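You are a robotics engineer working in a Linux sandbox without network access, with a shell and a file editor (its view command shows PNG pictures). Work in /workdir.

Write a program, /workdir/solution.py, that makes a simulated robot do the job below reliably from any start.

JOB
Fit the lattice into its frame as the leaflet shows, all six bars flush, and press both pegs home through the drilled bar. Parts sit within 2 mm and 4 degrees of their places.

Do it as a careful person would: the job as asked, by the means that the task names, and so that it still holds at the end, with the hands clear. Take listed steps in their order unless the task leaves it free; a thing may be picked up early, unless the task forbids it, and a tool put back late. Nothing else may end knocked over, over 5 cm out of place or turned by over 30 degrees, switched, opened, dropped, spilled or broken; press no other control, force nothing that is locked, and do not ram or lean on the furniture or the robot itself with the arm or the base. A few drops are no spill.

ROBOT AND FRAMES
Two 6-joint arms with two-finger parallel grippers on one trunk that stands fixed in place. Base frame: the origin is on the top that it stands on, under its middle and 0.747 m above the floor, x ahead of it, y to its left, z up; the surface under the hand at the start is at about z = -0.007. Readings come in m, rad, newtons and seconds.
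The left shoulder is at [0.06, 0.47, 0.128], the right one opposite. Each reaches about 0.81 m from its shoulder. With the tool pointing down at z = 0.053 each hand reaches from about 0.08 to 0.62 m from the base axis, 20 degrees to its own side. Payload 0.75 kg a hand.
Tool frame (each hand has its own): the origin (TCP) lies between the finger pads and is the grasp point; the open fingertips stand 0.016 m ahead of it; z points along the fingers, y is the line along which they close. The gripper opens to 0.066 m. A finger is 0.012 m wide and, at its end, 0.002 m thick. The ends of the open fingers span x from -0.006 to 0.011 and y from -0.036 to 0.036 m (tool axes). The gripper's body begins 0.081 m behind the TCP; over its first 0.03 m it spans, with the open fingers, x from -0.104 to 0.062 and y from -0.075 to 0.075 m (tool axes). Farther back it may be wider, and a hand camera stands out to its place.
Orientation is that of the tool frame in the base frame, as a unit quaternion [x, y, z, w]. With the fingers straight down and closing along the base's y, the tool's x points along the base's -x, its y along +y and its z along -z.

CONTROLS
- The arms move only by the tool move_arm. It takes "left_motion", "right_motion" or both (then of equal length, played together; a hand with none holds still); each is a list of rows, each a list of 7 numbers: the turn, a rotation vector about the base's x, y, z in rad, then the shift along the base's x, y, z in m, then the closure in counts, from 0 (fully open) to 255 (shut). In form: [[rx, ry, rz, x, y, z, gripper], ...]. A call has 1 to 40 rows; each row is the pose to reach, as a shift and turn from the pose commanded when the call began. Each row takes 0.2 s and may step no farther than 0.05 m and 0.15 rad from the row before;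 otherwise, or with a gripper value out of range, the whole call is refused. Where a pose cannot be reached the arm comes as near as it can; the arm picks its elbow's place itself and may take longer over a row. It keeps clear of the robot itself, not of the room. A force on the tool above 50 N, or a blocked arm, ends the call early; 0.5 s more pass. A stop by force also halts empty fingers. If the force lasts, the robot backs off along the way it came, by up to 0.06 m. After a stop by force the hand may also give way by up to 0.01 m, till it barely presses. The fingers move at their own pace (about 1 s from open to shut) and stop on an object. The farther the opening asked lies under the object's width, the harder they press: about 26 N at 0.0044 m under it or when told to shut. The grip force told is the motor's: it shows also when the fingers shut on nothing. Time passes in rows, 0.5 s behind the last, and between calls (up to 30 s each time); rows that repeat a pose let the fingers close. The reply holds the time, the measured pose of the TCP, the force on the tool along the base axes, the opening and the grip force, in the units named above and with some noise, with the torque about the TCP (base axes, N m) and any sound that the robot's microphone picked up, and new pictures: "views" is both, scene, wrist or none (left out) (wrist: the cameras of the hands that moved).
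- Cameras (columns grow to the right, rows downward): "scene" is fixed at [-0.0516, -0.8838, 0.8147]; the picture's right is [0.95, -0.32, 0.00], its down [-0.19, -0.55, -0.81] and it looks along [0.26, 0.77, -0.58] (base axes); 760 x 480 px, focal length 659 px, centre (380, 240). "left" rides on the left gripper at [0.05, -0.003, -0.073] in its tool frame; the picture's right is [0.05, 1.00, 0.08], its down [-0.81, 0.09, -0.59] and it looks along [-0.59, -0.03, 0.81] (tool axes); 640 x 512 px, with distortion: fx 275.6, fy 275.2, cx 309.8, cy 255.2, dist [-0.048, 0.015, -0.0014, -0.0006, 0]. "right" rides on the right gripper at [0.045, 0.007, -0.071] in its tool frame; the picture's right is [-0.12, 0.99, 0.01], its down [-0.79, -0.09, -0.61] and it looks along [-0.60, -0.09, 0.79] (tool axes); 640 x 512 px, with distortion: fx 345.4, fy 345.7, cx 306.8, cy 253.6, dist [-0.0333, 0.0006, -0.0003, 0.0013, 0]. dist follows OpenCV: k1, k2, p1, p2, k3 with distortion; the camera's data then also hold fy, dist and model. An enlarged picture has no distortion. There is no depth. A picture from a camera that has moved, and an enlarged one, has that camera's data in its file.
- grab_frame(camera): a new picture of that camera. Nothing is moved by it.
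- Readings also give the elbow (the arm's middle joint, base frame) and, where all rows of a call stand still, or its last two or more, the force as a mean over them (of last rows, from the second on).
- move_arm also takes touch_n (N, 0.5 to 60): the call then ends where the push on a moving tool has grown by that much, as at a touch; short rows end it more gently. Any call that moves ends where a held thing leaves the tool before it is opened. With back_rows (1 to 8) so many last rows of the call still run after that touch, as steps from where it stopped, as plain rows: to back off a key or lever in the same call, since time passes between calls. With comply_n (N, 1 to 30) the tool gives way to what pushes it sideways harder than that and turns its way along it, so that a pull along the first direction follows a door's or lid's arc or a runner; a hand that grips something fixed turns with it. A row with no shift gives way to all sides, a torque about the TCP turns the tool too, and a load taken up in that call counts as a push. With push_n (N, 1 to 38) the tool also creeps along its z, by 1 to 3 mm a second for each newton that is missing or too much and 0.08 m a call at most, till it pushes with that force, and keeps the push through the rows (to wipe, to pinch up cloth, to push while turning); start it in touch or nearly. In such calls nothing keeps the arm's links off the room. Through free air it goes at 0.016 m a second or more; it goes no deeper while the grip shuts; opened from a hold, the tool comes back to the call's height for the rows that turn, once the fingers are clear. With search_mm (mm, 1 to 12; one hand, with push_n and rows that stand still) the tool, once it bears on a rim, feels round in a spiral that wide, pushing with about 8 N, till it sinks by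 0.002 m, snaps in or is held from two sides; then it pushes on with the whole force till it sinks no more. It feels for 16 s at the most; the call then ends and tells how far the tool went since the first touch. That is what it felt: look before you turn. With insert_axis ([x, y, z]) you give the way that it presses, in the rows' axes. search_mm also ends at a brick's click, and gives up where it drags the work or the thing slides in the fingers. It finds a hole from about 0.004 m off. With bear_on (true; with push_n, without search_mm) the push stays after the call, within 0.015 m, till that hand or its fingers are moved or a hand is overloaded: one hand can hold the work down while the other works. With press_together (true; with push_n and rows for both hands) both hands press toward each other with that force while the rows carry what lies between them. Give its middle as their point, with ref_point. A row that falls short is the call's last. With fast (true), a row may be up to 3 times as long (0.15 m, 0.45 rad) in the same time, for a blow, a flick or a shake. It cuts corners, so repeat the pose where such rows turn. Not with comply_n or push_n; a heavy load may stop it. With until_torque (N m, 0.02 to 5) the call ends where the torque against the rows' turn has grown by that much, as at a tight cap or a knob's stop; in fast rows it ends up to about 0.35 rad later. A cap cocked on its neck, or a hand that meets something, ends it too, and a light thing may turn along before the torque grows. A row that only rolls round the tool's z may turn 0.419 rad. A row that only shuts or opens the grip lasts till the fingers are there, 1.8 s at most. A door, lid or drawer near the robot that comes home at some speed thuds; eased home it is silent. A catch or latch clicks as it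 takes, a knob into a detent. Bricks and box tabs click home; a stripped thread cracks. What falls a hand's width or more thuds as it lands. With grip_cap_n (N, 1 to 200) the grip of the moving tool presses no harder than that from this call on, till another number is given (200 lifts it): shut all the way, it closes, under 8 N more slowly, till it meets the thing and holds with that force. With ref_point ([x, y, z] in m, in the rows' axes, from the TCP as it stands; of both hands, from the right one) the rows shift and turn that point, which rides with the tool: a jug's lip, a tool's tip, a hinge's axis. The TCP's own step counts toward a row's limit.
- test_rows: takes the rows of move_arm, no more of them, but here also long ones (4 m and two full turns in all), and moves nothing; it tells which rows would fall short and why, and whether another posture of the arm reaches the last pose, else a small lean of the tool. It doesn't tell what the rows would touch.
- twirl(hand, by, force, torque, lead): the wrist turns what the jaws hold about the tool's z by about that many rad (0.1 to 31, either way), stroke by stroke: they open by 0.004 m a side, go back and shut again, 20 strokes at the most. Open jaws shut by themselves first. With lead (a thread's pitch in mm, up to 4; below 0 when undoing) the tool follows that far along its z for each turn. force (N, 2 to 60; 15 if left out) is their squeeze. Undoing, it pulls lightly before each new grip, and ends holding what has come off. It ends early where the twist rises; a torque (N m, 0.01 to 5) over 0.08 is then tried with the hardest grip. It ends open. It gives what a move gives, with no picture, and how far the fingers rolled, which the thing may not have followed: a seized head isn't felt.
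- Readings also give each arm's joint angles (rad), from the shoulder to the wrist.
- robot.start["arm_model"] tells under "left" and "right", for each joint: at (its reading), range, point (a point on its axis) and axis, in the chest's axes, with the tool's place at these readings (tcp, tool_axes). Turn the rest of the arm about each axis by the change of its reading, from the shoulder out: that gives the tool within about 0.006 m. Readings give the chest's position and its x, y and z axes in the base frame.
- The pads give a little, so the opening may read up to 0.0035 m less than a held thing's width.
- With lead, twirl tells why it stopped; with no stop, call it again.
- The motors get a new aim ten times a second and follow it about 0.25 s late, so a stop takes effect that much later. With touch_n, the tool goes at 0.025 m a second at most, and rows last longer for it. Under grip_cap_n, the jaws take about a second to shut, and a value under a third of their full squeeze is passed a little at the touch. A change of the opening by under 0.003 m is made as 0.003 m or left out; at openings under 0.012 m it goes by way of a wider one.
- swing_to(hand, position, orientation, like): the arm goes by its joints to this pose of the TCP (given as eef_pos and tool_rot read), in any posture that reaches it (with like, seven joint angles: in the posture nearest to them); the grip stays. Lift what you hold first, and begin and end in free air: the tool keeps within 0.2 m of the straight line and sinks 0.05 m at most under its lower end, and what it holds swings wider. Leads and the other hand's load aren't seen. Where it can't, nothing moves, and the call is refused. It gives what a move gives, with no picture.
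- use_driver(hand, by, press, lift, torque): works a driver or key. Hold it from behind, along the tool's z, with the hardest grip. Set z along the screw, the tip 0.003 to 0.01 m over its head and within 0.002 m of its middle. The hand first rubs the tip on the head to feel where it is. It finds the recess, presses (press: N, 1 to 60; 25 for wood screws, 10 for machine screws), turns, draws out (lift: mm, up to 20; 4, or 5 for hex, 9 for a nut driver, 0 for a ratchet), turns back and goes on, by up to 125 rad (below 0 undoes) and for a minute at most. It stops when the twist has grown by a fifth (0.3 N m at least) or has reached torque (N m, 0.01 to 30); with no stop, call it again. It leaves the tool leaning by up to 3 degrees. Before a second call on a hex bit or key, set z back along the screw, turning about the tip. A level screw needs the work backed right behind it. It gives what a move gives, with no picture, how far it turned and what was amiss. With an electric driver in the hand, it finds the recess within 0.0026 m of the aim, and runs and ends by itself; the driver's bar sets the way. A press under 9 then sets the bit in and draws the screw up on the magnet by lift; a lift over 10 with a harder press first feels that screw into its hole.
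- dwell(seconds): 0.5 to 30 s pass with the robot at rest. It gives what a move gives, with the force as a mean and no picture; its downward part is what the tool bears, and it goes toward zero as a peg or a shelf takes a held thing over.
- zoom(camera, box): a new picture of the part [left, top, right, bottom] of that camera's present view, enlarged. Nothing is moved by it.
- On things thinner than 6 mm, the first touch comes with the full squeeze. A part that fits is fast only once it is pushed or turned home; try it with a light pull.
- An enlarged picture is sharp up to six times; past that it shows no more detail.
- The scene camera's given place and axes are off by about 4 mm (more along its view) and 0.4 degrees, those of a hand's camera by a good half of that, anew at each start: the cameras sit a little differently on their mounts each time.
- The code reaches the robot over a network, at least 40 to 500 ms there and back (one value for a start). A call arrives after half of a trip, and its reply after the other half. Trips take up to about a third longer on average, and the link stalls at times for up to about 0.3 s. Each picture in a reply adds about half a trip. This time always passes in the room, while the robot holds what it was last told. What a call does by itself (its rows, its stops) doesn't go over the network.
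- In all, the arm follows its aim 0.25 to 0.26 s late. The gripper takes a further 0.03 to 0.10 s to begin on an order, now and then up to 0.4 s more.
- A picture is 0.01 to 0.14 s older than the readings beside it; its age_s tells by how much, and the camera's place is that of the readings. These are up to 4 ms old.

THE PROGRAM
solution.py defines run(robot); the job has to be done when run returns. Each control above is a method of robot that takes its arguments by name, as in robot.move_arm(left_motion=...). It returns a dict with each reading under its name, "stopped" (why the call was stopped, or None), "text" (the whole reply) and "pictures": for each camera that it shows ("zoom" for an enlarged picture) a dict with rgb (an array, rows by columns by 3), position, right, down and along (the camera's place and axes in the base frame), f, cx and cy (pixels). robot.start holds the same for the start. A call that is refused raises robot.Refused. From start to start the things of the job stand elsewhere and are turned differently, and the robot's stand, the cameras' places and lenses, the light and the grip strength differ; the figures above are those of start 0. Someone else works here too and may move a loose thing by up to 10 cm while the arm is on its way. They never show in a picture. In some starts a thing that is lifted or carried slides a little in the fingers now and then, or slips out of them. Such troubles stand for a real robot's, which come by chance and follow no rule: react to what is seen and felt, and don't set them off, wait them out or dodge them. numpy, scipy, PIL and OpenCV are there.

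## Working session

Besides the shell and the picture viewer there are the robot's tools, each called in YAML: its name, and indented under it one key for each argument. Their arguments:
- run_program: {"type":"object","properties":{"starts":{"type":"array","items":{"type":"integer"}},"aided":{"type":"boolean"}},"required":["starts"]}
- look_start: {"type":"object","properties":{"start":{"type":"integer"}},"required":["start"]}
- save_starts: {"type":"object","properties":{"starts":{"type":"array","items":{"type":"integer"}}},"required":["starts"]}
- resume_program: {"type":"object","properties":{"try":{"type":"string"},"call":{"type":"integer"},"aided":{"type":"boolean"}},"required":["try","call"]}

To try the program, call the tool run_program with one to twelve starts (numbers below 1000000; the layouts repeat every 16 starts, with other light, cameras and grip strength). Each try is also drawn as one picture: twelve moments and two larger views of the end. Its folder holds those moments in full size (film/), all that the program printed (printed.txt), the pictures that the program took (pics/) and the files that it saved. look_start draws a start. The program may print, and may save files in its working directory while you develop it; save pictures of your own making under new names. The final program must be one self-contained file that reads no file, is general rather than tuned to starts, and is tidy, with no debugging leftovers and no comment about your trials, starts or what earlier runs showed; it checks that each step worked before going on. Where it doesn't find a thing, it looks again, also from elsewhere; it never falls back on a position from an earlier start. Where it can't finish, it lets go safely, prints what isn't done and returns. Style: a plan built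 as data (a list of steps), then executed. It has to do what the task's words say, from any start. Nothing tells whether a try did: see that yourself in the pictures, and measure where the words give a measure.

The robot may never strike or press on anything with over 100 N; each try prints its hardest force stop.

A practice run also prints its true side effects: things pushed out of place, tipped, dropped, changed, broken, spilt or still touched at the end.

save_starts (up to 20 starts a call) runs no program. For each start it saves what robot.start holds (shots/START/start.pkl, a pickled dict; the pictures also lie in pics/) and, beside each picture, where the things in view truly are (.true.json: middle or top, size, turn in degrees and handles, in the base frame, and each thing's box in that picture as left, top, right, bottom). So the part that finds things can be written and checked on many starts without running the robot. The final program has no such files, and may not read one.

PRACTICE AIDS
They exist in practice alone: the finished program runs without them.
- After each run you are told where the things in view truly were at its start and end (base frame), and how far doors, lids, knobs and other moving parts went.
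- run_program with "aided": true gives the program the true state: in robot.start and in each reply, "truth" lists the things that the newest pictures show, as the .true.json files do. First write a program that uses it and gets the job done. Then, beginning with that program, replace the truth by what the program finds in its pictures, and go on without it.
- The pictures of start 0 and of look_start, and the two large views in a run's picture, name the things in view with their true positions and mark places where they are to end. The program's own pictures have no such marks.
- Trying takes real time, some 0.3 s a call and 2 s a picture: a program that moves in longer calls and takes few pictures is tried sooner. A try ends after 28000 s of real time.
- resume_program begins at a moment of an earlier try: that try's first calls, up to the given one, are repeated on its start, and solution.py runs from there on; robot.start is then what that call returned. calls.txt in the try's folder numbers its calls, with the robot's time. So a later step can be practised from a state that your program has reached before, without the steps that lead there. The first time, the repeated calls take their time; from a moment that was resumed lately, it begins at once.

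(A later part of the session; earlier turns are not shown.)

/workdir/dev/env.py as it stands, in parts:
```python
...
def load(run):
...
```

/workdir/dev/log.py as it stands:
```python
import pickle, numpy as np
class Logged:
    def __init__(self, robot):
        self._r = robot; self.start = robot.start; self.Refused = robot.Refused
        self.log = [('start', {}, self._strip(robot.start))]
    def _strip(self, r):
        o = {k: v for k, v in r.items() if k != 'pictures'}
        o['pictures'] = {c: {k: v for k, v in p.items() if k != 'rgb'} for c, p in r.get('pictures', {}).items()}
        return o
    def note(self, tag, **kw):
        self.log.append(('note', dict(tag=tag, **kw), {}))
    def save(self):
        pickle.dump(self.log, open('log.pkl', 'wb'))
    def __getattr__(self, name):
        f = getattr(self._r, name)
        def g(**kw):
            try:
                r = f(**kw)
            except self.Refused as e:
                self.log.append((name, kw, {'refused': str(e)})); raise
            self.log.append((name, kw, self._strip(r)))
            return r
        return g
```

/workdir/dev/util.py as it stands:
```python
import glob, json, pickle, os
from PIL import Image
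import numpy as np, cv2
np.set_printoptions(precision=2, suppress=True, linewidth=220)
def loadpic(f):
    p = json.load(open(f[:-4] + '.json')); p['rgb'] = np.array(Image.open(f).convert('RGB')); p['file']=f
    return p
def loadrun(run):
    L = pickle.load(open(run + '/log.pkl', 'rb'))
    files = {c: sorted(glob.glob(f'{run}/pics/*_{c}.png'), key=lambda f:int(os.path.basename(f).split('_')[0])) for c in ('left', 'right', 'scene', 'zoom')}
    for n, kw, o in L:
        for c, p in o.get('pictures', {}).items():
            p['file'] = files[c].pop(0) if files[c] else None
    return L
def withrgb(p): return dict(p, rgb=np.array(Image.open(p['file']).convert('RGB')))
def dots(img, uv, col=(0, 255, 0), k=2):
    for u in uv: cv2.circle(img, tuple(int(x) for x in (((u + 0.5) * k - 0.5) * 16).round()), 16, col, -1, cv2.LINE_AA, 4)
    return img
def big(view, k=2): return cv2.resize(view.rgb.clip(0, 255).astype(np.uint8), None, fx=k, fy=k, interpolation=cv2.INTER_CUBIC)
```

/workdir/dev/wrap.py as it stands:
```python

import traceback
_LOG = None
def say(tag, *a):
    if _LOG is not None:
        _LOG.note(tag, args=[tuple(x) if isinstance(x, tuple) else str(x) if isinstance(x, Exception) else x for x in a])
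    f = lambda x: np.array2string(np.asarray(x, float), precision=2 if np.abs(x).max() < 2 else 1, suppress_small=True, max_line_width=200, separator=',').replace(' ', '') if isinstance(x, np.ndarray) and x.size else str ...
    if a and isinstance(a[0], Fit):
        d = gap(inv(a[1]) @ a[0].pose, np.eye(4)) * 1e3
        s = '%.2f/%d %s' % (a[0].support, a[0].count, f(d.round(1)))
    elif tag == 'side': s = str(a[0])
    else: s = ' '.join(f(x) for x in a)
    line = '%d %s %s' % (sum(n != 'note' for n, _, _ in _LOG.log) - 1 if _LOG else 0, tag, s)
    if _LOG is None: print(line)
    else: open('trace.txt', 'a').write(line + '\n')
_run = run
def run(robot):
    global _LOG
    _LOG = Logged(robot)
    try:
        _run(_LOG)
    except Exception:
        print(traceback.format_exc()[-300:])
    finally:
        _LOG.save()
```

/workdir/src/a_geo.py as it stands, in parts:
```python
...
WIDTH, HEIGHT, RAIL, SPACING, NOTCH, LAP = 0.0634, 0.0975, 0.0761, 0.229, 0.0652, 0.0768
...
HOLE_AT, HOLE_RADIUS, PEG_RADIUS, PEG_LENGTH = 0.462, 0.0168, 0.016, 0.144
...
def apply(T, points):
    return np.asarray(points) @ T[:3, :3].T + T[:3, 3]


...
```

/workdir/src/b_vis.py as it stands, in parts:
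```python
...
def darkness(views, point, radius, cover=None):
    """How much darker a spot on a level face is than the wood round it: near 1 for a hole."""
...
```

```bash
cd /workdir && cat src/e_*.py
```

```text
# ---------------------------------------------------------------- the work

CARRY_HEIGHT = 0.066
LEANS = np.radians([0, 8, 16, 23, 30, 36])
BAR_IN_HAND = (0.004, 0.001, 0.002, 0.002, 0.06, 0.006)
PEG_IN_HAND = (0.0015, 0.001, 0.002, 0.01, 0.03, 0.001)
PLAY_ALONG = {'pale': 0.004, 'brown': 0.0001, 'drilled': 0.0001}  # close up, only notches show a shift along a bar
SLIPS = sorted(itertools.product(range(-1, 5), range(-5, 6)), key=lambda slip: abs(slip[0]) + abs(slip[1]))
PAD = np.array([0.002, 0, 0.008])  # the middle of the grip, in the tool's frame
Load = namedtuple('Load', 'arm kind source hold')
HAND_OUTLINE = np.array([[x, s * y, z] for s in (-1, 0, 1) for x, y, z in (
    (0, 0.036, 0.016), (0.035, 0.082, -0.08), (-0.035, 0.082, -0.08), (0, 0.082, -0.08), (0.064, 0.012, -0.07),
    (-0.104, 0.025, -0.1), (-0.104, 0.025, -0.15), (0.035, 0.035, -0.22), (-0.035, 0.035, -0.22))])


class Job:
    """The steps of the job. Each raises Trouble where its check fails."""

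    def __init__(self, robot):
        self.arms = [Arm(robot, 'left'), Arm(robot, 'right')]
        self.bench = self.load = None
        self.out, self.looks = list(self.arms), 0

    # ---- getting about

    def ahead(self):
        """The frame's pose, turned so that its x axis points away from the robot."""
        return flat(*self.bench.frame[:3, 3], wrap(yaw_of(self.bench.frame), np.pi / 2))

    def crowding(self, arm, T):
        """A cost for the hand coming near its arm's foot, the mast, or the leaflet that leans behind the frame."""
        points = apply(T, HAND_OUTLINE)
        x, y, z = points.T
        foot = (points - arm.shoulder) @ unit((T[:3, 3] - arm.shoulder) * [1, 1, 0]) - 0.05 + (z > 0.18)
        mast = np.hypot(x + 0.25 * np.maximum(z - 0.08, 0), y) - np.interp(z, (0.05, 0.12), (0.05, 0.025))
        x, y, z = apply(inv(self.ahead()), points).T
        leaflet = np.maximum.reduce([self.bench.side / 2 + 0.04 + 0.45 * z - x, np.abs(y) - 0.3, z - 0.27])
        return (max(0, 0.04 - np.min([foot, mast, leaflet])) / 0.015) ** 2

    def travel(self, arm, goal, look=False):
        """Takes the hand to a goal, high over the parts and crossing on the robot's side."""
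        here = arm.tool
        z = max(0.12, min(here[2, 3], goal[2, 3]))
        way = [shifted(here, -here[:3, 2] * (z - here[2, 3]))] if here[2, 3] < z - 0.01 and norm(gap(goal, here)[:2]) > 0.05 else []
        if abs(goal[1, 3] - here[1, 3]) > 0.15 and goal[0, 3] > max(here[0, 3], 0.25) + 0.05:
            way.append(pose(goal[:3, :3], [max(here[0, 3], 0.25), goal[1, 3], max(z, goal[2, 3])]))
        return arm.go(*way, goal, look=look)

    def engage(self, arm):
        """Parks every arm but this one."""
        for other in self.out:
            if other is not arm:
                self.travel(other, pose(hand_turn(-0.5 * other.sign), [0.26, 0.44 * other.sign, 0.24]))
        self.out = [arm] if arm else []

    def viewpoint(self, arm, target, distance, yaw):
        """A comfortable pose from which the camera looks down on the target."""
        def option(lean):
            x, y, _ = unit((target - arm.shoulder) * [1, 1, 0])
            R = turn(np.array([y, -x, 0]) * lean) @ hand_turn(yaw, -0.35)
            return pose(R, target - R @ apply(arm.lens, distance * unit(np.array([0, -0.15, 1]))))
        return option(min(np.arange(0.1, 0.8, 0.05), key=lambda lean: arm.strain(option(lean)) + 3 * lean))

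    def look_at(self, arm, T, yaw, distance=0.29):
        self.engage(arm)
        arm.jaws = FULL_OPENING
        return self.travel(arm, self.viewpoint(arm, T[:3, 3], distance, yaw), look=True)

    # ---- looking

    def scan(self, arm):
        """Pictures of this arm's half of the table, from the outside inward, each time from a new line."""
        self.engage(arm)
        arm.jaws = FULL_OPENING
        dx, dy = ((0, 0), (0.035, -0.04), (-0.025, 0.04))[self.looks % 3]
        stations = [pose(hand_turn(-arm.sign * np.pi / 2, lean), [0.27 + dx, arm.sign * (y + dy * (lean == 0)), 0.3])
                    for y, lean in ((0.62, 0), (0.48, 0), (0.35, 0), (0.22, 0), (0.13, 0.15))]
        return [self.travel(arm, T, look=True) for T in stations]

    def survey(self):
        """Finds the frame, calibrates both arms on it and finds the parts."""
        overview, sightings, frame = [], [], None
        for arm in self.arms:
            views = self.scan(arm)
            overview += views
            fits = [(view, *spot_frame(view)) for view in views[2:]]
            best = max((found for _, found, _ in fits), key=merit)
            if frame is None and best.support < 0.8:
                raise Trouble('the frame is not seen')
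            frame = flat(*best.pose[:2, 3], 0.005, yaw_of(best.pose)) if frame is None else frame
            for yaw, distance in ((2.2, 0.3), (1.5, 0.27), (0.8, 0.34), (0.1, 0.3)):
                view = arm.go(self.viewpoint(arm, frame[:3, 3], distance, -arm.sign * yaw), look=True)
                fits.append((view, *spot_frame(view)))
            say('sightings', np.round([f[1].support for f in fits], 2))
            fits = [(view, found, side) for view, found, side in fits if found.support > 0.8]
            if len(fits) < 4:
                raise Trouble(f'the {arm.name} camera does not see the frame well')
            for view, found, side in fits:
                quarters = np.round((yaw_of(frame) - yaw_of(found.pose)) / (np.pi / 2))
                seen = inv(view.pose) @ found.pose @ flat(0, 0, 0, quarters * np.pi / 2)
                sightings.append((view, pose(seen[:3, :3], seen[:3, 3] / side), found.cov))
        frame, side = calibrate(self.arms, sightings, frame, 0.24)
        close = [view for view, _, _ in sightings]
        for view in overview + close:
            view.pose = view.arm.camera(view.joints)[0]
        say('side', round(side, 4), [(a.bias, a.mount) for a in self.arms], frame)
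        self.bench = Bench(frame, side, close)
        self.bench.take_stock(overview)

    # ---- taking and leaving

    def grasp(self, arm, kind, T, hold):
        """Goes down on a part from close above and grips it. Gives the hold as it turned out."""
        for distance in (0.018, 0):
            arm.go(T @ hold @ flat(0, 0, -distance), step=0.006)
        say('grasp', gap(arm.tool, T @ hold) * 1e3)
        if norm(gap(arm.tool, T @ hold)[:3]) > 0.005:
            raise Trouble(f'the hand does not get to the {NAMES[kind]}')
        arm.grip(0)
        if abs(arm.opening + 0.001 - 2 * self.bench.shapes[kind].half[1]) > 0.0035:
            raise Trouble(f'the hand has no proper grip on the {NAMES[kind]}')
        x, _, z = apply(inv(T), arm.tool[:3, 3])
        return pose(hold[:3, :3], [x, 0, z])

    def in_hand(self, spread, others=()):
        """The tool's pose on the held part, which may have slid or pivoted, from the arm's latest picture."""
        arm, kind, _, hold = self.load
        reach, enough = (0.003, 0.6) if kind == 'peg' else (0.006, 0.92)
        best, best_rating = None, -1
        for slide, pivot in SLIPS:
            guess = arm.tool @ about(PAD, [0, 0.08 * pivot, 0]) @ inv(hold) @ flat(0, 0, 0.004 * slide)
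            found = fit(self.bench.shapes[kind], guess, [arm.view], spread, others, reach, tinted=False)
            rating = found.support * (1 - 2 * (abs(slide) + abs(pivot)) / max(found.count, 1))
            if rating > best_rating:
                best, best_rating = found, rating
            if best.support > enough:
                break
        say('held', best, arm.tool @ inv(hold))
        if best_rating < 0.55 or arm.opening < 0.003:
            raise Trouble(f'the {NAMES[kind]} is not seen in the hand')
        self.load = self.load._replace(hold=inv(best.pose) @ arm.tool)
        return self.load.hold

    def let_go(self, arm):
        arm.go(raised(arm.tool, 0.0005), touching=True)
        arm.grip(min(arm.opening + 0.011, FULL_OPENING))
        arm.go(raised(arm.tool, 0.04), step=0.01)

    def put_down(self, T):
        arm, _, _, hold = self.load
        here = arm.tool @ inv(hold)
        arm.go(flat(*here[:2, 3], T[2, 3] + CARRY_HEIGHT, yaw_of(here)) @ hold, step=0.01, touching=True)
        arm.go(*[S @ hold for S in self.bar_route(T, here)[-2::-1]], step=0.02)
        for z in (0.035, 0.02, 0.013):
            arm.go(arm.steer(raised(T, z) @ hold, T[:3, 3]), step=0.005)
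        arm.go(arm.steer(T @ hold, T[:3, 3]), step=0.003, push=2)
        self.let_go(arm)

    # ---- bars

    def bar_hold(self, lean):
        """The tool's pose on a bar: near its middle, but clear of the bar that crosses there."""
        bench = self.bench
        return pose(hand_turn(0, lean), [-0.085 * bench.side - 0.012 * np.sin(lean), 0, bench.height / 2 + 0.001])

    def bar_route(self, A, B):
        """A bar's poses between two places: drawn back from the leaflet, and round the arm's foot."""
        ahead, half = self.ahead(), self.bench.side / 2
        A, B = raised(A, CARRY_HEIGHT), raised(B, CARRY_HEIGHT)
        x, y, _ = A[:3, 3]
        lane = min(x, ahead[0, 3] - 0.01 - max(0, np.tan(yaw_of(ahead)) * (y - ahead[1, 3])))
        by_foot = abs(y) > 0.37
        lane = max(lane, 0.16 + half) if by_foot else lane
        along = A[:3, 0] / A[0, 0] if abs(A[0, 0]) > 0.8 else np.array([1.0, 0, 0])
        back = shifted(A, along * (lane - x))
        return [A, back] + [shifted(back, [0, np.sign(y) * 0.36 - back[1, 3], 0])] * int(by_foot) + [B]

    def plan_bar(self, T, goal):
        """The easiest way to take a bar from T to the goal: (cost, arm, hold, T, goal), ends chosen."""
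        options, ends = [], (np.eye(4), flat(0, 0, 0, np.pi))
        for arm, lean, a, b in itertools.product(self.arms, LEANS, ends, ends):
            hold = self.bar_hold(lean)
            first, last = T @ a @ hold, goal @ b @ hold
            cost = 3 * lean ** 2 + lean + 0.3 * abs(sum(arm.bearings(first)) - sum(arm.bearings(last)))
            cost += max(arm.strain(S @ hold) for S in self.bar_route(T @ a, goal @ b)) + self.crowding(arm, last)
            options.append((cost, arm, hold, T @ a, goal @ b))
        return min(options, key=lambda option: option[0])

    def pick_bar(self, arm, kind, T, hold):
        """Measures a bar from above and from close by, and lifts it. Gives its pose and the hold."""
        def checked(found):
            say('bar', found, T)
            if merit(found) < 0.75:
                raise Trouble(f'the {NAMES[kind]} is not where it was')
            return found.pose if spread is PROPPED else flat(*found.pose[:3, 3], yaw_of(found.pose))

        bench, shape = self.bench, self.bench.shapes[kind]
        spread = PROPPED if bench.proud(T).max() > 0.007 else ON_TABLE
        whole = self.look_at(arm, T, yaw_of(T))
        T = checked(fit_along(shape, T, [whole], spread, bench.surroundings(T)))
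        if bench.sort_of(T, [whole]) != kind:
            raise Trouble(f'that is not a {NAMES[kind]}')
        arm.jaws = WIDTH * bench.side + 0.014
        close = arm.go(T @ hold @ flat(0, 0, -0.038), step=0.02, look=True)
        T = checked(fit(shape, T, [close], (PLAY_ALONG[kind], *spread[1:]), bench.surroundings(T), tinted=False))
        self.load = Load(arm, kind, T, self.grasp(arm, kind, T, hold))
        bench.take(T)
        arm.go(raised(T, 0.03) @ self.load.hold, step=0.01)
        return T, self.load.hold

    def seat_bar(self, arm, kind, seat):
        """Lowers one end into its notch, slides its shoulder against the rail and lets the other end down."""
        def tipped(end, pitch, slide, z):
            corner = np.array([end * (0.5 - LAP) * bench.side, 0, -height / 2])
            return bench.frame @ seat @ flat(end * slide, 0, z) @ about(corner, [0, end * pitch, 0]) @ hold

        def cost(end):
            drift = end * (bench.frame[:3, 3] - bench.origin) @ (bench.frame @ seat)[:3, 0]
            return min(arm.strain(tipped(end, pitch, 0, height)), 9) + 60 * drift + 2 * tried.count(end)

        bench, height, tried, first_hold = self.bench, self.bench.height, [], self.load.hold
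        pitch, slide = (0.06, 0.003) if kind == 'pale' else (0.14, 0.0045)
        for _ in range(6):
            hold = self.in_hand((PLAY_ALONG[kind], *BAR_IN_HAND[1:]))
            bench.follow_frame(arm.view, [(bench.shapes[kind], arm.tool @ inv(hold))])
            end, low = min((-1, 1), key=cost), height / 2 - 0.0055
            arm.go(tipped(end, pitch, -slide, height + 0.014), step=0.008)
            for z in (0.007, 0.004, 0.003, 0.002):
                over = tipped(end, pitch, -slide, height + z)
                trim = arm.steer(over, (over @ inv(hold))[:3, 3]) @ inv(over)
                arm.go(trim @ over, step=0.003)
                aside = apply(inv(bench.frame @ seat), bench.ends(arm.tool @ inv(hold)))[:, 1]
                say('over', end, aside * 1e3, gap(arm.tool, over) * 1e3)
                if z < 0.005 and np.abs(aside).max() < 0.0005:
                    break
            arm.go(*[trim @ tipped(end, *stage) for stage in (
                (pitch, -slide, low), (pitch, 0.7 * slide, low - 0.0005), (0, slide, low - 0.002), (0, slide, 0))],
                step=0.002, push=9, look=True)
            T = arm.tool @ inv(self.in_hand(BAR_IN_HAND, [(bench.panel(), bench.frame)]))
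            say('ends', bench.proud(T) * 1e3)
            if bench.proud(T).max() < 0.004:
                return
            tried.append(end)
            slide += 0.001
            if first_hold[2, 3] - self.load.hold[2, 3] > 0.005:
                say('regrasp')
                self.let_go(arm)
                self.load = self.load._replace(hold=self.grasp(arm, kind, T, first_hold))
            arm.go(raised(arm.tool, height), step=0.006, touching=True)
            arm.go(raised(bench.frame @ seat, CARRY_HEIGHT) @ self.load.hold, step=0.012, look=True)
        raise Trouble(f'the {NAMES[kind]} does not go in')

    def pass_on(self, kind, T, goal, direct):
        """Lays a bar down nearer to the frame, where another has lain, if that makes its way easier."""
        options = []
        for spot in self.bench.free_spots():
            first = self.plan_bar(T, spot)
            options.append((first[0] + self.plan_bar(spot, goal)[0], *first[1:]))
        cost, arm, hold, start, spot = min(options, key=lambda option: option[0], default=[np.inf] * 5)
        say('relay', round(direct, 1), round(cost, 1))
        if cost + 2 >= direct:
            return T
        self.pick_bar(arm, kind, start, hold)
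        self.put_down(spot)
        self.bench.loose.append(Part(kind, spot))
        return spot

    def fit_bar(self, kind, count):
        """Fits a bar of this kind, so that count of them are in."""
        bench = self.bench
        if bench.count(kind) >= count:
            return
        place = max(bench.open_places(kind), key=lambda p: bench.goal(p)[1, 3])
        T = max(bench.stock(kind), key=lambda T: T[1, 3] + 2 * (bench.proud(T).max() > 0.007))
        cost, arm, hold, T, goal = self.plan_bar(T, bench.goal(place))
        if cost > 5:
            cost, arm, hold, T, goal = self.plan_bar(self.pass_on(kind, T, goal, cost), goal)
        say('plan', kind, arm.name, round(cost, 2), np.degrees(np.arccos(-hold[2, 2])).round(), np.degrees([yaw_of(T), yaw_of(goal)]))
        if cost == np.inf:
            raise Trouble(f'the {NAMES[kind]} is out of reach')
        T, hold = self.pick_bar(arm, kind, T, hold)
        arm.go(*[S @ hold for S in self.bar_route(T, goal)], step=0.02, look=True)
        self.seat_bar(arm, kind, inv(bench.frame) @ goal)
        self.let_go(arm)
        bench.confirm(place, self.look_at(arm, bench.frame, -arm.sign * 1.4))

    # ---- pegs

    def peg_hold(self, lean):
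        """The tool's pose on a peg: the fingertips a little below its top."""
        return pose(hand_turn(0, lean), [0, 0, self.bench.shapes['peg'].half[2] - 0.005]) @ flat(-0.002, 0, -0.01)

    def turn_round(self, arm, T, hold):
        """A peg can be held from any side: (cost, T turned to the easiest side)."""
        bearing = np.arctan2(*(T[:3, 3] - arm.shoulder)[1::-1])
        ways = [(flat(*T[:3, 3], bearing + a), a) for a in np.radians(np.arange(-135, 136, 15))]
        return min(((arm.strain(raised(S, 0.03) @ hold) + self.crowding(arm, S @ hold) + 0.1 * a * a, S) for S, a in ways),
                   key=lambda option: option[0])

    def plan_peg(self, T, goal):
        options = []
        for arm, lean in itertools.product(self.arms, np.radians([2, 10, 18, 26, 33, 40])):
            hold = self.peg_hold(lean)
            (one, first), (two, last) = self.turn_round(arm, T, hold), self.turn_round(arm, goal, hold)
            options.append((one + two + 3 * (lean - 0.2) ** 2, arm, hold, first, last))
        return min(options, key=lambda option: option[0])

    def pick_peg(self, arm, T, hold):
        """Measures a peg in its block, twice, and draws it out. Gives its pose and the hold."""
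        def checked(block, view):
            say('block', block, bench.block[0][1])
            guess = bench.move_block(block.pose) @ T
            peg = bench.fit_peg(guess, view, block.pose, reach=0.002, tinted=False)
            say('peg', peg, guess)
            if block.support < 0.7 or peg.support < 0.55:
                raise Trouble('the peg is not where it was')
            return flat(*peg.pose[:3, 3], yaw_of(T))

        bench, shape = self.bench, self.bench.shapes['block']
        whole = self.look_at(arm, bench.block[0][1], yaw_of(T), 0.2)
        T = checked(fit_along(shape, bench.block[0][1], [whole], ON_TABLE), whole)
        arm.jaws = 0.022
        close = arm.go(T @ hold @ flat(0, 0, -0.035), step=0.02, look=True)
        T = checked(fit(shape, bench.block[0][1], [close], ON_TABLE, tinted=False), close)
        self.load = Load(arm, 'peg', T, self.grasp(arm, 'peg', T, hold))
        bench.take(T)
        arm.go(raised(T, 0.03) @ self.load.hold, step=0.005, touching=True)
        return T, self.load.hold

    def enter_hole(self, arm, seat):
        """Brings the held peg's foot over its hole and lets it sink in."""
        def foot():
            return apply(arm.tool @ inv(hold), [0, 0, -half]) - mouth

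        bench, half = self.bench, self.bench.shapes['peg'].half[2]
        for offset in 0.0015 * np.array([(0, 0), (0, 0), (1, 0), (-1, 0), (0, 1), (0, -1), (2, 0), (-2, 0)]):
            arm.go(raised(bench.frame @ seat, bench.height + 0.009) @ self.load.hold, step=0.005, look=True)
            hold = self.in_hand(PEG_IN_HAND)
            bench.follow_frame(arm.view)
            over = bench.frame @ seat @ flat(*offset, bench.height)
            mouth = apply(over, [0, 0, -half])
            for z in (0.0065, 0.0045, 0.003, 0.002, 0.0015, 0.001):
                arm.go(arm.steer(raised(over, z) @ hold, mouth), step=0.001)
                say('over', foot() * 1e3)
                if z <= 0.003 and norm(foot()[:2]) < 0.0007:
                    break
            arm.go(arm.steer(raised(over, -0.009) @ hold, mouth), step=0.001, touching=True)
            say('in', foot() * 1e3, arm.force)
            if foot()[2] < -0.0045:
                arm.go(arm.steer(raised(over, 0.006 - bench.height) @ hold, mouth), step=0.002, push=4)
                say('sunk', foot() * 1e3, arm.force)
                if foot()[2] < -0.01:
                    return
            arm.go(raised(arm.tool, 0.02), step=0.003, touching=True)
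        raise Trouble('the peg does not go in')

    def set_peg(self):
        """Stands a peg in a hole of the drilled bar."""
        bench = self.bench
        place = max(bench.open_places('peg'), key=lambda p: norm(bench.goal(p)[:3, 3] - self.arms[0].shoulder))
        plans = [self.plan_peg(T, bench.goal(place)) for T in bench.stock('peg')]
        cost, arm, hold, T, goal = min(plans, key=lambda plan: plan[0])
        say('plan', 'peg', arm.name, round(cost, 2), np.degrees(np.arccos(-hold[2, 2])).round(), np.degrees([yaw_of(T), yaw_of(goal)]))
        if cost == np.inf:
            raise Trouble('the peg is out of reach')
        T, hold = self.pick_peg(arm, T, hold)
        seat = inv(bench.frame) @ goal
        bench.follow_frame(arm.go(raised(T, 0.05) @ hold, raised(goal, 0.06) @ hold, step=0.02, look=True))
        arm.go(raised(bench.frame @ seat, 0.046) @ self.in_hand(PEG_IN_HAND), step=0.005)
        self.enter_hole(arm, seat)
        self.let_go(arm)
        bench.filled.append(place)

    def press_peg(self):
        """Presses the latest peg with the shut fingertips, harder and harder, till it snaps home."""
        def snapped():
            return sum(arm.snaps for arm in self.arms) >= bench.count('peg')

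        bench, place, options = self.bench, self.bench.filled[-1], []
        for arm, lean in itertools.product(self.arms, LEANS):
            hold = pose(hand_turn(0, lean), [0, 0, bench.shapes['peg'].half[2]]) @ flat(-0.002, 0, -FINGERTIP)
            cost, T = self.turn_round(arm, bench.goal(place), hold)
            options.append((cost + 3 * lean + 0.4 * (arm not in self.out), arm, inv(bench.frame) @ T @ hold))
        cost, arm, home = min(options, key=lambda option: option[0])
        say('plan', 'press', arm.name, round(cost, 2), np.degrees(np.arccos(-home[2, 2])).round())
        self.engage(arm)
        arm.jaws = 0
        bench.follow_frame(self.travel(arm, raised(bench.frame @ home, 0.06), look=True))
        bench.follow_frame(arm.go(raised(bench.frame @ home, 0.03), step=0.01, look=True))
        T = bench.frame @ home
        for z in (0.022, 0.017, 0.013):
            arm.go(arm.steer(raised(T, z), T[:3, 3]), step=0.002)
        try:
            arm.go(arm.steer(raised(T, 0.002), T[:3, 3]), step=0.002, push=3)
            for _ in range(16):
                say('pressed', gap(arm.tool, T) * 1e3, arm.force)
                if snapped() or arm.force[2] > 44:
                    break
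                arm.bear_down(3)
            if arm.force[2] < 18:
                arm.bear_down(6)
        except Trouble as t:
            say('stop', t)
        rise = gap(arm.tool, T)[2]
        say('pressed', gap(arm.tool, T) * 1e3, arm.force, snapped())
        arm.go(raised(arm.tool, 0.04), step=0.008, touching=True)
        if not -0.004 < rise < (0.006 if snapped() else 0.0025):
            raise Trouble('the peg is not home')

    # ---- ending

    def inspect(self):
        """Looks the finished panel over."""
        arm = self.arms[self.looks % 2]
        self.bench.follow_frame(self.look_at(arm, self.bench.frame, -arm.sign * 1.4))
        for place in self.bench.filled:
            if place.kind != 'peg' and not self.bench.is_flush(place, arm.view):
                raise Trouble(f'a {NAMES[place.kind]} does not look flush')

    def free_hands(self):
        """Puts back what a hand holds, and lifts the hands clear."""
        if self.load and self.load.arm.holds():
            self.put_down(self.load.source)
        for arm in self.out:
            if arm.tool[2, 3] < 0.09:
                self.let_go(arm)

    def start_over(self):
        """Frees the hands and looks at the whole table again."""
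        self.free_hands()
        self.looks += 1
        if self.bench:
            self.bench.take_stock([view for arm in self.arms for view in self.scan(arm)])

    def withdraw(self):
        self.free_hands()
        self.engage(None)


# ---------------------------------------------------------------- the plan

Step = namedtuple('Step', 'title action arguments', defaults=[()])
PLAN = [
    Step('find the frame and the parts', Job.survey),
    Step('fit the first pale bar', Job.fit_bar, ('pale', 1)),
    Step('fit the second pale bar', Job.fit_bar, ('pale', 2)),
    Step('fit the third pale bar', Job.fit_bar, ('pale', 3)),
    Step('fit the first brown bar', Job.fit_bar, ('brown', 1)),
    Step('fit the second brown bar', Job.fit_bar, ('brown', 2)),
    Step('fit the drilled bar', Job.fit_bar, ('drilled', 1)),
    Step('set the first peg', Job.set_peg),
    Step('press the first peg home', Job.press_peg),
    Step('set the second peg', Job.set_peg),
    Step('press the second peg home', Job.press_peg),
    Step('check that all bars are flush', Job.inspect),
]
LAST_STEP = Step('take the hands away', Job.withdraw)
ATTEMPTS = 5


def carry_out(robot, job, step):
    """Tries a step till its checks pass. Tells whether they did."""
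    for attempt in range(ATTEMPTS):
        try:
            if attempt and step is not LAST_STEP:
                job.start_over()
            step.action(job, *step.arguments)
            return True
        except (Trouble, robot.Refused) as trouble:
            say('TROUBLE', trouble)
            print(f'Trying to {step.title}: {trouble}')
    return False


def run(robot):
    job = Job(robot)
    left_over = list(itertools.dropwhile(lambda step: carry_out(robot, job, step), PLAN))
    if not carry_out(robot, job, LAST_STEP):
        left_over.append(LAST_STEP)
    say('NOT' if left_over else 'DONE')
    print('Not done: ' + '; '.join(step.title for step in left_over) if left_over else 'All steps are done.')
```

```bash
cd /workdir && cat dev/sum.py dev/seat.py dev/env.py dev/calls.py dev/show.py dev/fr3.py; ls runs | tail -20
```

```text
import sys,glob,re
for d in sorted(glob.glob(f'/workdir/runs/{sys.argv[1]}_start*'),key=lambda d:int(d.split('start')[1])):
    o=[]
    for l in open(d+'/trace.txt'):
        w=l.split()
        if w[1]=='plan': F=0; o.append(' '+w[2][:2]+w[3][0].upper()+str(int(float(w[5]))))
        if w[1]=='ends': o.append('+' if max(eval(w[2]))<4 else '-')
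        if w[1]=='in': o.append('+' if eval(w[2])[2]<-4.5 else '-')
        if w[1]=='pressed':
            if len(w)>4: o.append('(%s@%d)'%(w[4],F))
            F=eval(w[3])[2]
        if w[1]=='stop': o.append('!')
        if w[1] in('regrasp','relay','NOT'): o.append(' '+' '.join(w[1:]))
        if w[1]=='TROUBLE': o.append(' [%s %s]'%(w[0],'SLIP row '+w[9] if 'left the tool' in l else ' '.join(w[2:])[:70]))
        if w[1]=='DONE': o.append(' DONE')
    print(d.split('start')[1]+':'+''.join(o))
import sys,glob
for d in sorted(glob.glob(f'/workdir/runs/{sys.argv[1]}_start*'),key=lambda d:int(d.split('start')[1])):
    o=[];n=0
    for l in open(d+'/trace.txt'):
        w=l.split()
        if w[1]=='plan': k=w[2][:2]+w[3][0].upper(); bad=False
        if w[1]=='over' and len(w)>4: ov=w; n+=1
        if w[1]=='held': h=w
        if w[1]=='ends':
            e=eval(w[2]); 
            if max(e)>4 or bad: o.append('%s@%s n%d end%s aside%s x%.1f -> %s held%s'%(k,w[0],n,ov[2],ov[3],eval(ov[4])[0],w[2],h[3])); bad=True
            n=0
    if o: print(d.split('start')[1]+': '+'\n   '.join(o))
import sys,time,glob; sys.path.insert(0,'/workdir/dev')
exec(''.join(open(f).read() for f in sorted(glob.glob('/workdir/src/[a-z]_*.py'))+['/workdir/dev/log.py','/workdir/dev/wrap.py']))
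from util import *; from mont import mont; from lay import layout
class Fake: pass
def load(run):
    Lg=loadrun(run); r=Fake(); r.start=dict(Lg[0][2]); r.start['pictures']={c:withrgb(p) for c,p in r.start['pictures'].items()}
    job=Job(r); arms=job.arms; V=[]; k=0
    for n,kw,o in Lg[1:]:
        if n=='note' and kw['tag']=='side':
            for a,(b,m) in zip(arms,kw['args'][1]): a.bias,a.mount=b,m
            job.L,job.FT=kw['args'][0],kw['args'][2]
    for n,kw,o in Lg[1:]:
        k+=n!='note'
        if n=='note' and V: V[-1].notes.append(kw)
        for a in arms:
            if a.name in o.get('pictures',{}):
                o=dict(o,pictures={a.name:withrgb(o['pictures'][a.name])}); a.note(o); V.append(a.view); a.view.call=k; a.view.tool=a.tool; a.view.notes=[]
    job.log=Lg
    return job,V
def loadcal(s,n='009'):
    job,V=load(f'runs/{n}_start{s}'); FT,L,c=pickle.load(open(f'runs/{n}_start{s}/cal.pkl','rb'))
    for a,(b,m) in zip(job.arms,c): a.bias,a.mount=b,m
    for v in V: v.pose=v.arm.camera(v.joints)[0]
    return job,V,FT,L
def overlay(v,items,k=2):
    im=big(v,k)
    for (sh,T),col in zip(items,[(0,255,0),(255,0,255),(0,200,255),(255,255,0)]*5): dots(im,v.project(sh.edges(T,v)[0]).clip(-999,2000),col,k)
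    return im
from util import *; import sys
Lg=[x for x in pickle.load(open(sys.argv[1]+'/log.pkl','rb')) if x[0]!='note']
for k in range(int(sys.argv[2]),min(len(Lg),int(sys.argv[3])+1)):
    n,kw,o=Lg[k]; a='left' if 'left_motion' in kw else 'right'; r=kw.get(a+'_motion',[[0]*7])
    print(k,a[0],len(r),(np.array(r[-1][3:6])*1e3).round(1),round(r[-1][6]),'->',(np.array(o.get(a+'_eef_pos',[0]))*1e3).round(1),o.get(a+'_ft_force'),o.get(a+'_opening'),[os.path.basename(p.get('file') or '') for p in o.get('pictures',{}).values()],{x:str(y)[:200] for x,y in o.items() if y and not x.startswith(('left_','right_','chest','clock','text','pictures','truth'))} or '')
from env import *
job,V=load(sys.argv[1]); L=job.L; calls=[int(x) for x in sys.argv[4:]]; ims=[]; kind='pale'
SH={k:make_shape(k,L) for k in ('frame','pale','brown','drilled','block','peg')}
for v in V:
    items=[]
    for n in v.notes:
        t=n['tag']
        if t in('bar','held','CHECK'): items.append((SH[kind],n['args'][0][0]))
        if t.lower() in('frame','block','peg') and isinstance(n['args'][0],tuple): items.append((SH[t.lower()],n['args'][0][0]))
        if t=='plan': kind=n['args'][0] if n['args'][0] in SH else 'peg'
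    if v.call in calls:
        Image.fromarray(overlay(v,items,2)).save(f'v/a{v.call}.png'); ims.append(f'v/a{v.call}.png')
os.system(f'python3 dev/mont.py v/m.png {sys.argv[2]} {sys.argv[3]} '+' '.join(ims))
import pickle,numpy as np
np.set_printoptions(precision=1, suppress=True, linewidth=220)
S=pickle.load(open('dev/fr.pkl','rb'))
for key,a,b in (('017_start3l',184,189),('017_start6r',121,125),('017_start0r',46,50),('017_start5r',107,111)):
    s=S[key]; print(key)
    for p,x in zip(s,s[1:]):
        if a<=x['k']<=b: print(x['k'],len(x['path']),'dcmd',(x['path'][-1]-p['path'][-1])*1e3,'dq',(x['q']-x['q0'])*1e3,'lag',(x['q']-x['path'][-1])*1e3)
    print(np.round(x['q'],2).tolist())
015_start4
015_start5
016_start10
016_start11
016_start12
016_start13
016_start14
016_start15
016_start6
016_start8
016_start9
017_start0
017_start1
017_start12
017_start14
017_start3
017_start5
017_start6
017_start7
018_start14
```

```bash
cd /workdir && cat dev/fr.py dev/fr2.py | cut -c1-220; python3 dev/sum.py 017; python3 dev/seat.py 017; python3 dev/fr3.py
```

```text
from env import *
def series(run):
    Lg=loadrun(run); r=Fake(); r.start=dict(Lg[0][2]); r.start['pictures']={c:withrgb(p) for c,p in r.start['pictures'].items()}
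    job=Job(r); out={a.name:[] for a in job.arms}; k=0
    aim={a.name:a.joints-SAG for a in job.arms}; last=None
    for n,kw,o in Lg[1:]:
        if n=='note':
            if last: last['tags'].append(kw['tag'])
            continue
        k+=1
        if 'refused' in o: continue
        for a in job.arms:
            rows=kw.get(a.name+'_motion')
            if not rows: continue
            path=[]
            for row in rows:
                T=nudged(a.command,np.roll(row[:6],3)); aim[a.name]=a.inverse(T,a.inverse(T,aim[a.name])); path.append(aim[a.name])
            a.command=T; q0=a.joints; a.note(dict(o,pictures={}))
            last=dict(k=k,path=np.array(path),q0=q0,q=a.joints,z=a.tool[2,3],F=a.force,tags=[],J=a.forward(a.joints)[1]); out[a.name].append(last)
            if o['stopped']: return out
    return out
if __name__=='__main__':
  S={}
  for run in sorted(glob.glob('runs/01[67]_start*')):
    for name,s in series(run).items():
        if len(s)>30: S[run[5:]+name[0]]=s
  pickle.dump(S,open('dev/fr.pkl','wb'))
import pickle,numpy as np
np.set_printoptions(precision=1, suppress=True, linewidth=220)
S=pickle.load(open('dev/fr.pkl','rb'))
ALL=[[] for j in range(6)]
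for key,s in S.items():
    free=lambda x: x['z']>0.045 and not set(x['tags'])&{'pressed','ends','in','sunk'} or 'over' in x['tags'] or 'grasp' in x['tags']
    D=[[] for j in range(6)]
    for a,b in zip(s,s[1:]):
        if not(free(a) and free(b)) or np.abs(b['q']-a['q'])[:5].max()>0.25: continue
        for j in range(6):
            d=[]
            for x in (a,b):
                mv=x['q'][j]-x['q0'][j]; p=x['path'][:,j]; 
                mono=abs(p[-1]-(p.max() if mv>0 else p.min()))<1e-4
                d.append(np.sign(mv) if abs(mv)>0.002 and mono else 0)
            if d[0]*d[1]<0:
                v=-((b['q']-b['path'][-1])[j]-(a['q']-a['path'][-1])[j])/(d[1]-d[0]); D[j].append(v*1e3); ALL[j].append((v*1e3,abs(b['J'][2,1]),abs(b['q'][j]-b['q0'][j])))
    if key.startswith('017'): print('%-13s'%key,' '.join('%4.1f±%.1f(%2d)'%(np.median(d),np.std(d),len(d)) if d else '     -      ' for d in D))
for j in range(6):
    A=np.array(ALL[j]); print(j,len(A),'by reach',[np.median(A[(A[:,1]>a)&(A[:,1]<=b),0]).round(1) for a,b in ((0,.3),(.3,.4),(.4,.5),(.5,.8))],'by size',[np.median(A[(A[:,2]>a)&(A[:,2]<=b),0]).round(1) for a,b in ((0,.0
0: paL0+ paR16-+ paR0+ brL0+ brL0+ drR8+ peL18+ prR0(True@19) peL10+ prL0(False@45) [199 the peg is not home] prL0(False@46) [235 the peg is not home] prL0(False@44) [270 the peg is not home] prL0(False@44) [305 the peg is not home] prL0!(False@43) [342 the peg is not home] NOT
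1: paL0-+ paL0+ paR0+ brR0+ brR0+ drL0 [112 the drilled bar is not where it was] drL0+ peL18+ prR0(True@11) peL18+ prL0(True@8) DONE
3: paL0 [23 the pale bar is not where it was] paL0+ paR0+ paR0+ brL8+ brR0+ drL0+ peL33+ prR0(True@24) peL10+ prL0(False@45) [207 the peg is not home] prL0(True@7) DONE
5: paL0+ paL8+ paR0+ brL0+ brR0-+ drR0+ peL33+ prR16(True@28) peL10+ prL0(False@44) DONE
6: paL0 [23 the pale bar is not where it was] paL0+ paL0+ paL8+ brL0+ brR30-+ relay inf 0.9 drL8+ peL18+ prL0(True@26) peL18+ prL0(True@19) DONE
7: paL0+ paL0+ paR0+ brL0+ brR0+ drR8+ peL18+ prR0(True@27) peL2+ prL0(True@18) DONE
12: paL0+ paR0+ paR0+ brL0+ brR0+ drL0+ peL26+ prR0(True@15) peL10+ prL0(True@12) DONE
14: paL0+ paL0 [40 the pale bar is not where it was] paL0+ paR0+ brL0- regrasp+ brR0- regrasp+ drR0- regrasp+ peL18+ prL0(True@9) peL26+ prR0(True@12) DONE
0: paR@52 n4 end-1 aside[1.8,0.82] x0.7 -> [11.,10.9] held[0.1,-0.,-0.5,0.1,20.6,2.5]
   paR@58 n2 end1 aside[0.18,-0.18] x0.2 -> [-0.35,-0.05] held[0.2,0.,-0.3,0.,7.8,-0.1]
1: paL@32 n2 end-1 aside[0.26,0.13] x0.6 -> [1.2,12.6] held[-0.,0.,1.1,-0.,-41.2,0.8]
   paL@38 n2 end1 aside[0.39,0.16] x-0.8 -> [0.13,0.32] held[-0.,-0.,0.2,0.,-7.,-1.2]
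5: brR@104 n4 end1 aside[-0.33,-0.87] x-0.1 -> [-4.6,4.4] held[5.5,0.2,-0.,-0.,-22.7,4.6]
   brR@113 n4 end-1 aside[-0.59,-1.74] x-0.5 -> [-4.4,-0.5] held[-3.5,-0.9,-2.3,0.,-10.7,-9.]
6: brR@118 n2 end-1 aside[-0.45,-0.22] x-0.5 -> [10.,11.] held[3.3,-0.1,-0.4,-0.,10.6,-3.4]
   brR@127 n4 end-1 aside[-2.6,-2.4] x0.2 -> [-3.1,2.4] held[2.5,-0.1,0.3,0.,-31.6,-4.5]
14: brL@104 n4 end1 aside[0.07,1.04] x-0.2 -> [11.4,10.3] held[-1.1,0.7,17.,0.1,8.1,-2.6]
   brL@117 n2 end-1 aside[-0.43,0.24] x0.6 -> [-1.,0.3] held[-0.3,0.,0.4,0.,-8.3,5.4]
   brR@136 n4 end1 aside[-0.16,-0.89] x-0.0 -> [9.9,11.9] held[1.4,0.,11.5,0.5,-11.2,5.5]
   brR@151 n4 end-1 aside[-0.82,0.01] x-0.4 -> [-1.69,-0.91] held[0.8,-0.2,-0.3,-0.,1.,-7.2]
   drR@169 n4 end1 aside[-0.11,-0.51] x0.3 -> [10.3,12.3] held[1.7,-0.2,10.5,-0.5,3.6,-7.5]
   drR@184 n4 end-1 aside[-0.6,-0.43] x0.3 -> [-1.73,-0.5] held[1.6,-0.,-0.7,-0.,4.2,2.]
017_start3l
184 4 dcmd [-0.   4.6  4.5  6.6 -4.8  4.1] dq [ 2.2  2.3  9.1  3.6 -8.8  5.1] lag [ 0.  10.9  6.7 -6.2  1.1  5.7]
185 2 dcmd [ -0.    2.5   6.   -7.  -10.1   1.6] dq [  0.1   2.7   8.    0.7 -13.4   0. ] lag [ 0.1 11.1  8.7  1.5 -2.2  4.1]
186 2 dcmd [-0.   0.3  0.9 -7.  -1.9  1.8] dq [ -0.4   2.5   0.6 -13.    3.    7.6] lag [-0.2 13.2  8.3 -4.5  2.8  9.9]
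187 3 dcmd [ 0.  -2.  -1.6 12.8 -6.5 -8.8] dq [ -0.6   0.3  -0.2  11.9 -12.4 -12.3] lag [-0.9 15.5  9.7 -5.4 -3.1  6.3]
188 2 dcmd [-0.   5.1  5.4 -9.7 12.7 12.5] dq [  0.4  -0.8   6.2 -10.6   8.6   8.9] lag [-0.5  9.5 10.5 -6.4 -7.3  2.7]
189 4 dcmd [  0.   -6.5  -5.1   6.1 -15.6  -7.1] dq [ 0.9 -0.2  1.2  6.  -8.4 -2.2] lag [ 0.5 15.8 16.9 -6.4 -0.1  7.7]
[0.14, -0.55, 2.02, -0.03, 1.68, -0.35]
017_start6r
121 6 dcmd [  41.8   31.1  108.3 -157.5  -87.1  112.3] dq [  31.6    8.    84.  -149.3  -79.1   96.6] lag [ -5.6   7.7  19.   22.6 -11.4  -1.9]
122 4 dcmd [ -0.1   6.4  21.6  12.3 -19.4  19.7] dq [-0.1 18.7  3.7  6.7 -8.2 19.4] lag [-5.7 20.   1.2 17.  -0.2 -2.2]
123 1 dcmd [ -0.1   0.7   1.8   1.1  -1.6 -15.7] dq [-0.1 -0.   3.4 -0.2 -4.7 -3.4] lag [-5.7 19.2  2.8 15.7 -3.2 10.1]
124 1 dcmd [-0.1  0.7  3.4  1.2 -0.5 -1.9] dq [-0.5  2.4 -1.2  1.9 -0.3 -8.8] lag [-6.1 20.9 -1.8 16.4 -3.   3.2]
125 1 dcmd [-0.1  2.2  1.2  1.8  2.8  6.8] dq [ 0.3  3.4  5.3 -0.9  7.5  3. ] lag [-5.7 22.1  2.3 13.7  1.7 -0.6]
[0.16, -0.51, 2.02, -0.06, 1.64, -0.4]
017_start0r
46 13 dcmd [  40.2  510.  -957.1   50.2  466.  -100.5] dq [  32.1  492.8 -956.    56.3  462.6  -97.2] lag [-6.8 15.4  5.2  9.5  6.  -4.6]
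47 3 dcmd [  21.   -30.2  118.   -84.2 -110.6   61.2] dq [  18.9   -1.3  100.9  -77.9 -104.1   49.3] lag [ -8.8  44.4 -11.9  15.8  12.4 -16.5]
48 2 dcmd [ -0.   26.4   4.5  11.4 -12.1   7.3] dq [ 3.8  0.5  4.6 -1.9 -9.1 10.8] lag [ -5.   18.5 -11.8   2.5  15.5 -13. ]
49 2 dcmd [ -0.    4.7   8.3 -11.1 -12.5   6.5] dq [-0.1  5.  -0.2  0.2 -8.5  2.2] lag [ -5.   18.8 -20.2  13.7  19.4 -17.4]
50 2 dcmd [-0.   3.4  5.2 -4.8 -1.6  3.3] dq [  0.3  -0.8  22.   -9.4 -17.7   5.5] lag [ -4.8  14.7  -3.4   9.1   3.3 -15.2]
[0.18, -0.54, 2.03, -0.01, 1.61, -0.34]
017_start5r
107 7 dcmd [  71.    25.4   92.9 -199.  -114.3  143.6] dq [  67.1   -0.4   72.8 -185.8 -103.1  122.5] lag [ -8.8  13.1  -7.   10.3   6.7 -14.8]
108 3 dcmd [ -0.    9.    9.9   6.  -21.3   6. ] dq [  3.7   8.   11.    0.2 -21.8  17.8] lag [-5.1 12.1 -5.9  4.4  6.2 -3. ]
109 2 dcmd [ -0.    4.9   5.  -14.4  -9.8 -10.4] dq [ -0.1   9.7   0.3 -11.6  -5.4  -4.4] lag [ -5.1  16.9 -10.6   7.2  10.5   3. ]
110 1 dcmd [0.  1.4 0.1 9.7 5.7 4.3] dq [ 4.3 -0.9  6.3 -1.8 -1.2  3.5] lag [-0.8 14.6 -4.4 -4.3  3.6  2.2]
111 1 dcmd [ -0.    3.    5.3 -12.  -13.7  13.2] dq [-0.1  0.1  4.  -6.1 -7.2 13.4] lag [-0.8 11.8 -5.7  1.5 10.1  2.4]
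[0.13, -0.55, 2.04, 0.04, 1.64, -0.41]
```

```bash
cd /workdir && cat > dev/t18.py <<'E'
from env import *
for run in sorted(glob.glob('runs/01[67]_start*')):
    job,V=load(run); L=job.L; kind=None; out=[]
    for v in V:
        fr=[n['args'][0][0] for n in v.notes if n['tag']=='frame']
        if any(n['tag']=='CHECK' for n in v.notes) and kind in('drilled','press'):
            out.append([round(darkness([v],apply(fr[0],[s*HOLE_AT*L,0,HEIGHT*L/2]),HOLE_RADIUS*L),2) for s in(-1,1)])
        for n in v.notes:
            if n['tag']=='plan': kind=n['args'][0]
    print(run,np.round(out,2).tolist())
E
python3 dev/t18.py | sed -E 's/([0-9]\.[0-9]{2})[0-9]+/\1/g'; sed -n '/plan peg/,$p' runs/017_start3/trace.txt | grep -v -e frame -e cand -e holes | sed -n '20,70p'
```

```text
runs/016_start10 [[0.79, 0.74]]
runs/016_start11 [[0.68, 0.68]]
runs/016_start12 [[0.81, 0.74]]
runs/016_start13 [[0.75, 0.70]]
runs/016_start14 []
runs/016_start15 [[0.75, 0.70]]
171 pressed [0.4,0.6,4.8,1.,-7.7,-1.1] [-0.5,-2.,23.6]
172 pressed [0.1,-0.2,0.1,-6.1,-2.2,0.6] [0.2,0.3,24.9]
172 pressed [0.1,-0.2,0.1,-6.1,-2.2,0.6] [0.2,0.3,24.9] True
173 plan peg left 0.0 10.0 [-31.5,-57.1]
175 block 1.00/84 [0.,-0.4,-0.2,1.3,-1.6,-2.1]
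175 peg 0.59/16 [0.1,0.2,0.,0.3,0.6,0.1]
176 block 0.90/80 [-0.2,0.4,0.8,1.7,-1.7,-0.3]
176 peg 0.93/25 [0.1,0.,0.1,-0.2,0.6,0.]
178 grasp [-0.3,0.5,-0.,2.1,2.1,-0.3]
181 held 1.00/42 [0.4,0.,0.1,-2.6,-5.5,-0.]
183 held 0.93/39 [-0.,0.1,0.2,0.7,-0.7,0.]
184 over [-1.1,-0.4,6.1]
185 over [-1.4,-0.4,3.]
186 over [0.2,2.1,1.7]
187 over [0.2,-1.5,2.]
188 over [-0.6,3.1,0.3]
189 over [-1.1,0.96,0.26]
190 in [-0.3,-0.2,-9.2] [1.7,-1.7,2.9]
191 sunk [0.2,0.1,-17.] [0.6,-0.2,12.1]
194 plan press left 0.0 0.0
200 pressed [0.7,-0.4,13.,-12.,2.9,7.4] [-4.4,5.3,23.4]
201 pressed [0.7,-0.5,12.9,-14.6,2.,7.4] [-3.1,4.6,30.7]
202 pressed [0.6,-0.4,12.8,-14.6,2.,7.5] [-4.,6.3,30.1]
203 pressed [0.5,-0.4,12.7,-12.9,1.1,7.4] [-3.9,5.3,33.8]
204 pressed [0.4,-0.4,12.6,-14.6,2.,7.5] [-7.3,10.8,37.6]
205 pressed [0.1,-0.2,12.3,-13.7,3.8,7.5] [-5.5,7.1,42.5]
206 pressed [-0.4,-0.1,11.5,-13.7,3.8,10.3] [-4.8,6.8,45.1]
206 pressed [-0.4,-0.1,11.5,-13.7,3.8,10.3] [-4.8,6.8,45.1] False
207 TROUBLE the peg is not home
219 refound 0.93/1785 [-0.7,-0.5,-0.3,-0.2,1.5,-0.9]
219 plan press left 0.4 0.0
226 pressed [-0.1,0.8,0.6,-1.8,5.9,2.1] [-1.,1.,7.3]
227 pressed [0.3,1.5,0.8,3.5,3.4,9.1] [-3.1,4.4,16.9] True
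229 CHECK 0.90/152 [-0.2,0.,0.2,-0.,-2.2,-0.6]
229 CHECK 0.89/132 [-0.1,-0.1,0.3,0.2,-0.6,0.1]
229 CHECK 0.92/72 [0.1,-0.,-0.2,-0.,-1.1,-0.]
229 CHECK 0.98/82 [-0.,0.,-0.3,-0.,-0.1,0.]
229 CHECK 1.00/122 [-0.1,0.3,-1.5,-0.2,7.1,0.3]
229 CHECK 0.79/134 [-0.,-0.3,-0.4,0.2,5.9,-0.2]
231 DONE Traceback (most recent call last):
  File "/workdir/dev/t18.py", line 3, in <module>
    job,V=load(run); L=job.L; kind=None; out=[]
                       ^^^^^
AttributeError: 'Job' object has no attribute 'L'
```

```bash
cd /workdir && sed -i "s/runs\/01\[67\]_start/runs\/017_start/" dev/t18.py && python3 dev/t18.py | sed -E 's/([0-9]\.[0-9]{2})[0-9]+/\1/g'; python3 dev/calls.py runs/017_start3 191 227 | grep -e heard -e '^19[1-4]' -e '^20[67]' | cut -c1-150
```

```text
runs/017_start0 [[0.76, 0.0]]
runs/017_start1 [[0.77, 0.68], [0.05, 0.56]]
runs/017_start12 [[0.80, 0.76], [0.61, 0.10]]
runs/017_start14 [[0.73, 0.0], [0.38, 0.0]]
runs/017_start3 [[0.0, 0.73], [0.0, 0.17]]
runs/017_start5 [[0.0, 0.67], [0.17, 0.0]]
runs/017_start6 [[0.0, 0.76], [0.0, 0.0]]
runs/017_start7 [[0.77, 0.0], [0.69, 0.36]]
191 l 8 [ -1.7   3.2 -15.5] 255 -> [291.1 121.8  41.5] [0.6, -0.2, 12.1] 0.0068 [] {"left joints allow a turn about the tool's z of": '[2.967, -2.967]
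192 l 1 [ 2.6 -4.  13.9] 255 -> [291.  121.8  41.4] [2.1, -3.0, 0.8] 0.0068 [] {"left joints allow a turn about the tool's z of": '[2.967, -2.967]'}
193 l 2 [0. 0. 0.] 186 -> [291.7 121.2  41.4] [2.0, -1.7, 0.4] 0.0179 [] {"left joints allow a turn about the tool's z of": '[2.967, -2.967]'}
194 l 5 [ 3.4 -3.3 49.4] 186 -> [290.9 122.2  81.8] [-0.1, 0.0, -5.1] 0.0179 [] {"left joints allow a turn about the tool's z of": '[2.967, -2.967]'}
206 l 4 [-1.4  2.  -4.2] 255 -> [293.4 119.7  58.5] [-4.8, 6.8, 45.1] 0.0 [] {"left joints allow a turn about the tool's z of": '[2.967, -2.967]'}
207 l 7 [ 11.7 -16.5  95.8] 255 -> [293.4 119.8  99.2] [-0.4, -0.6, -4.7] 0.0 [] {"left joints allow a turn about the tool's z of": '[2.967, -2.967]',
```

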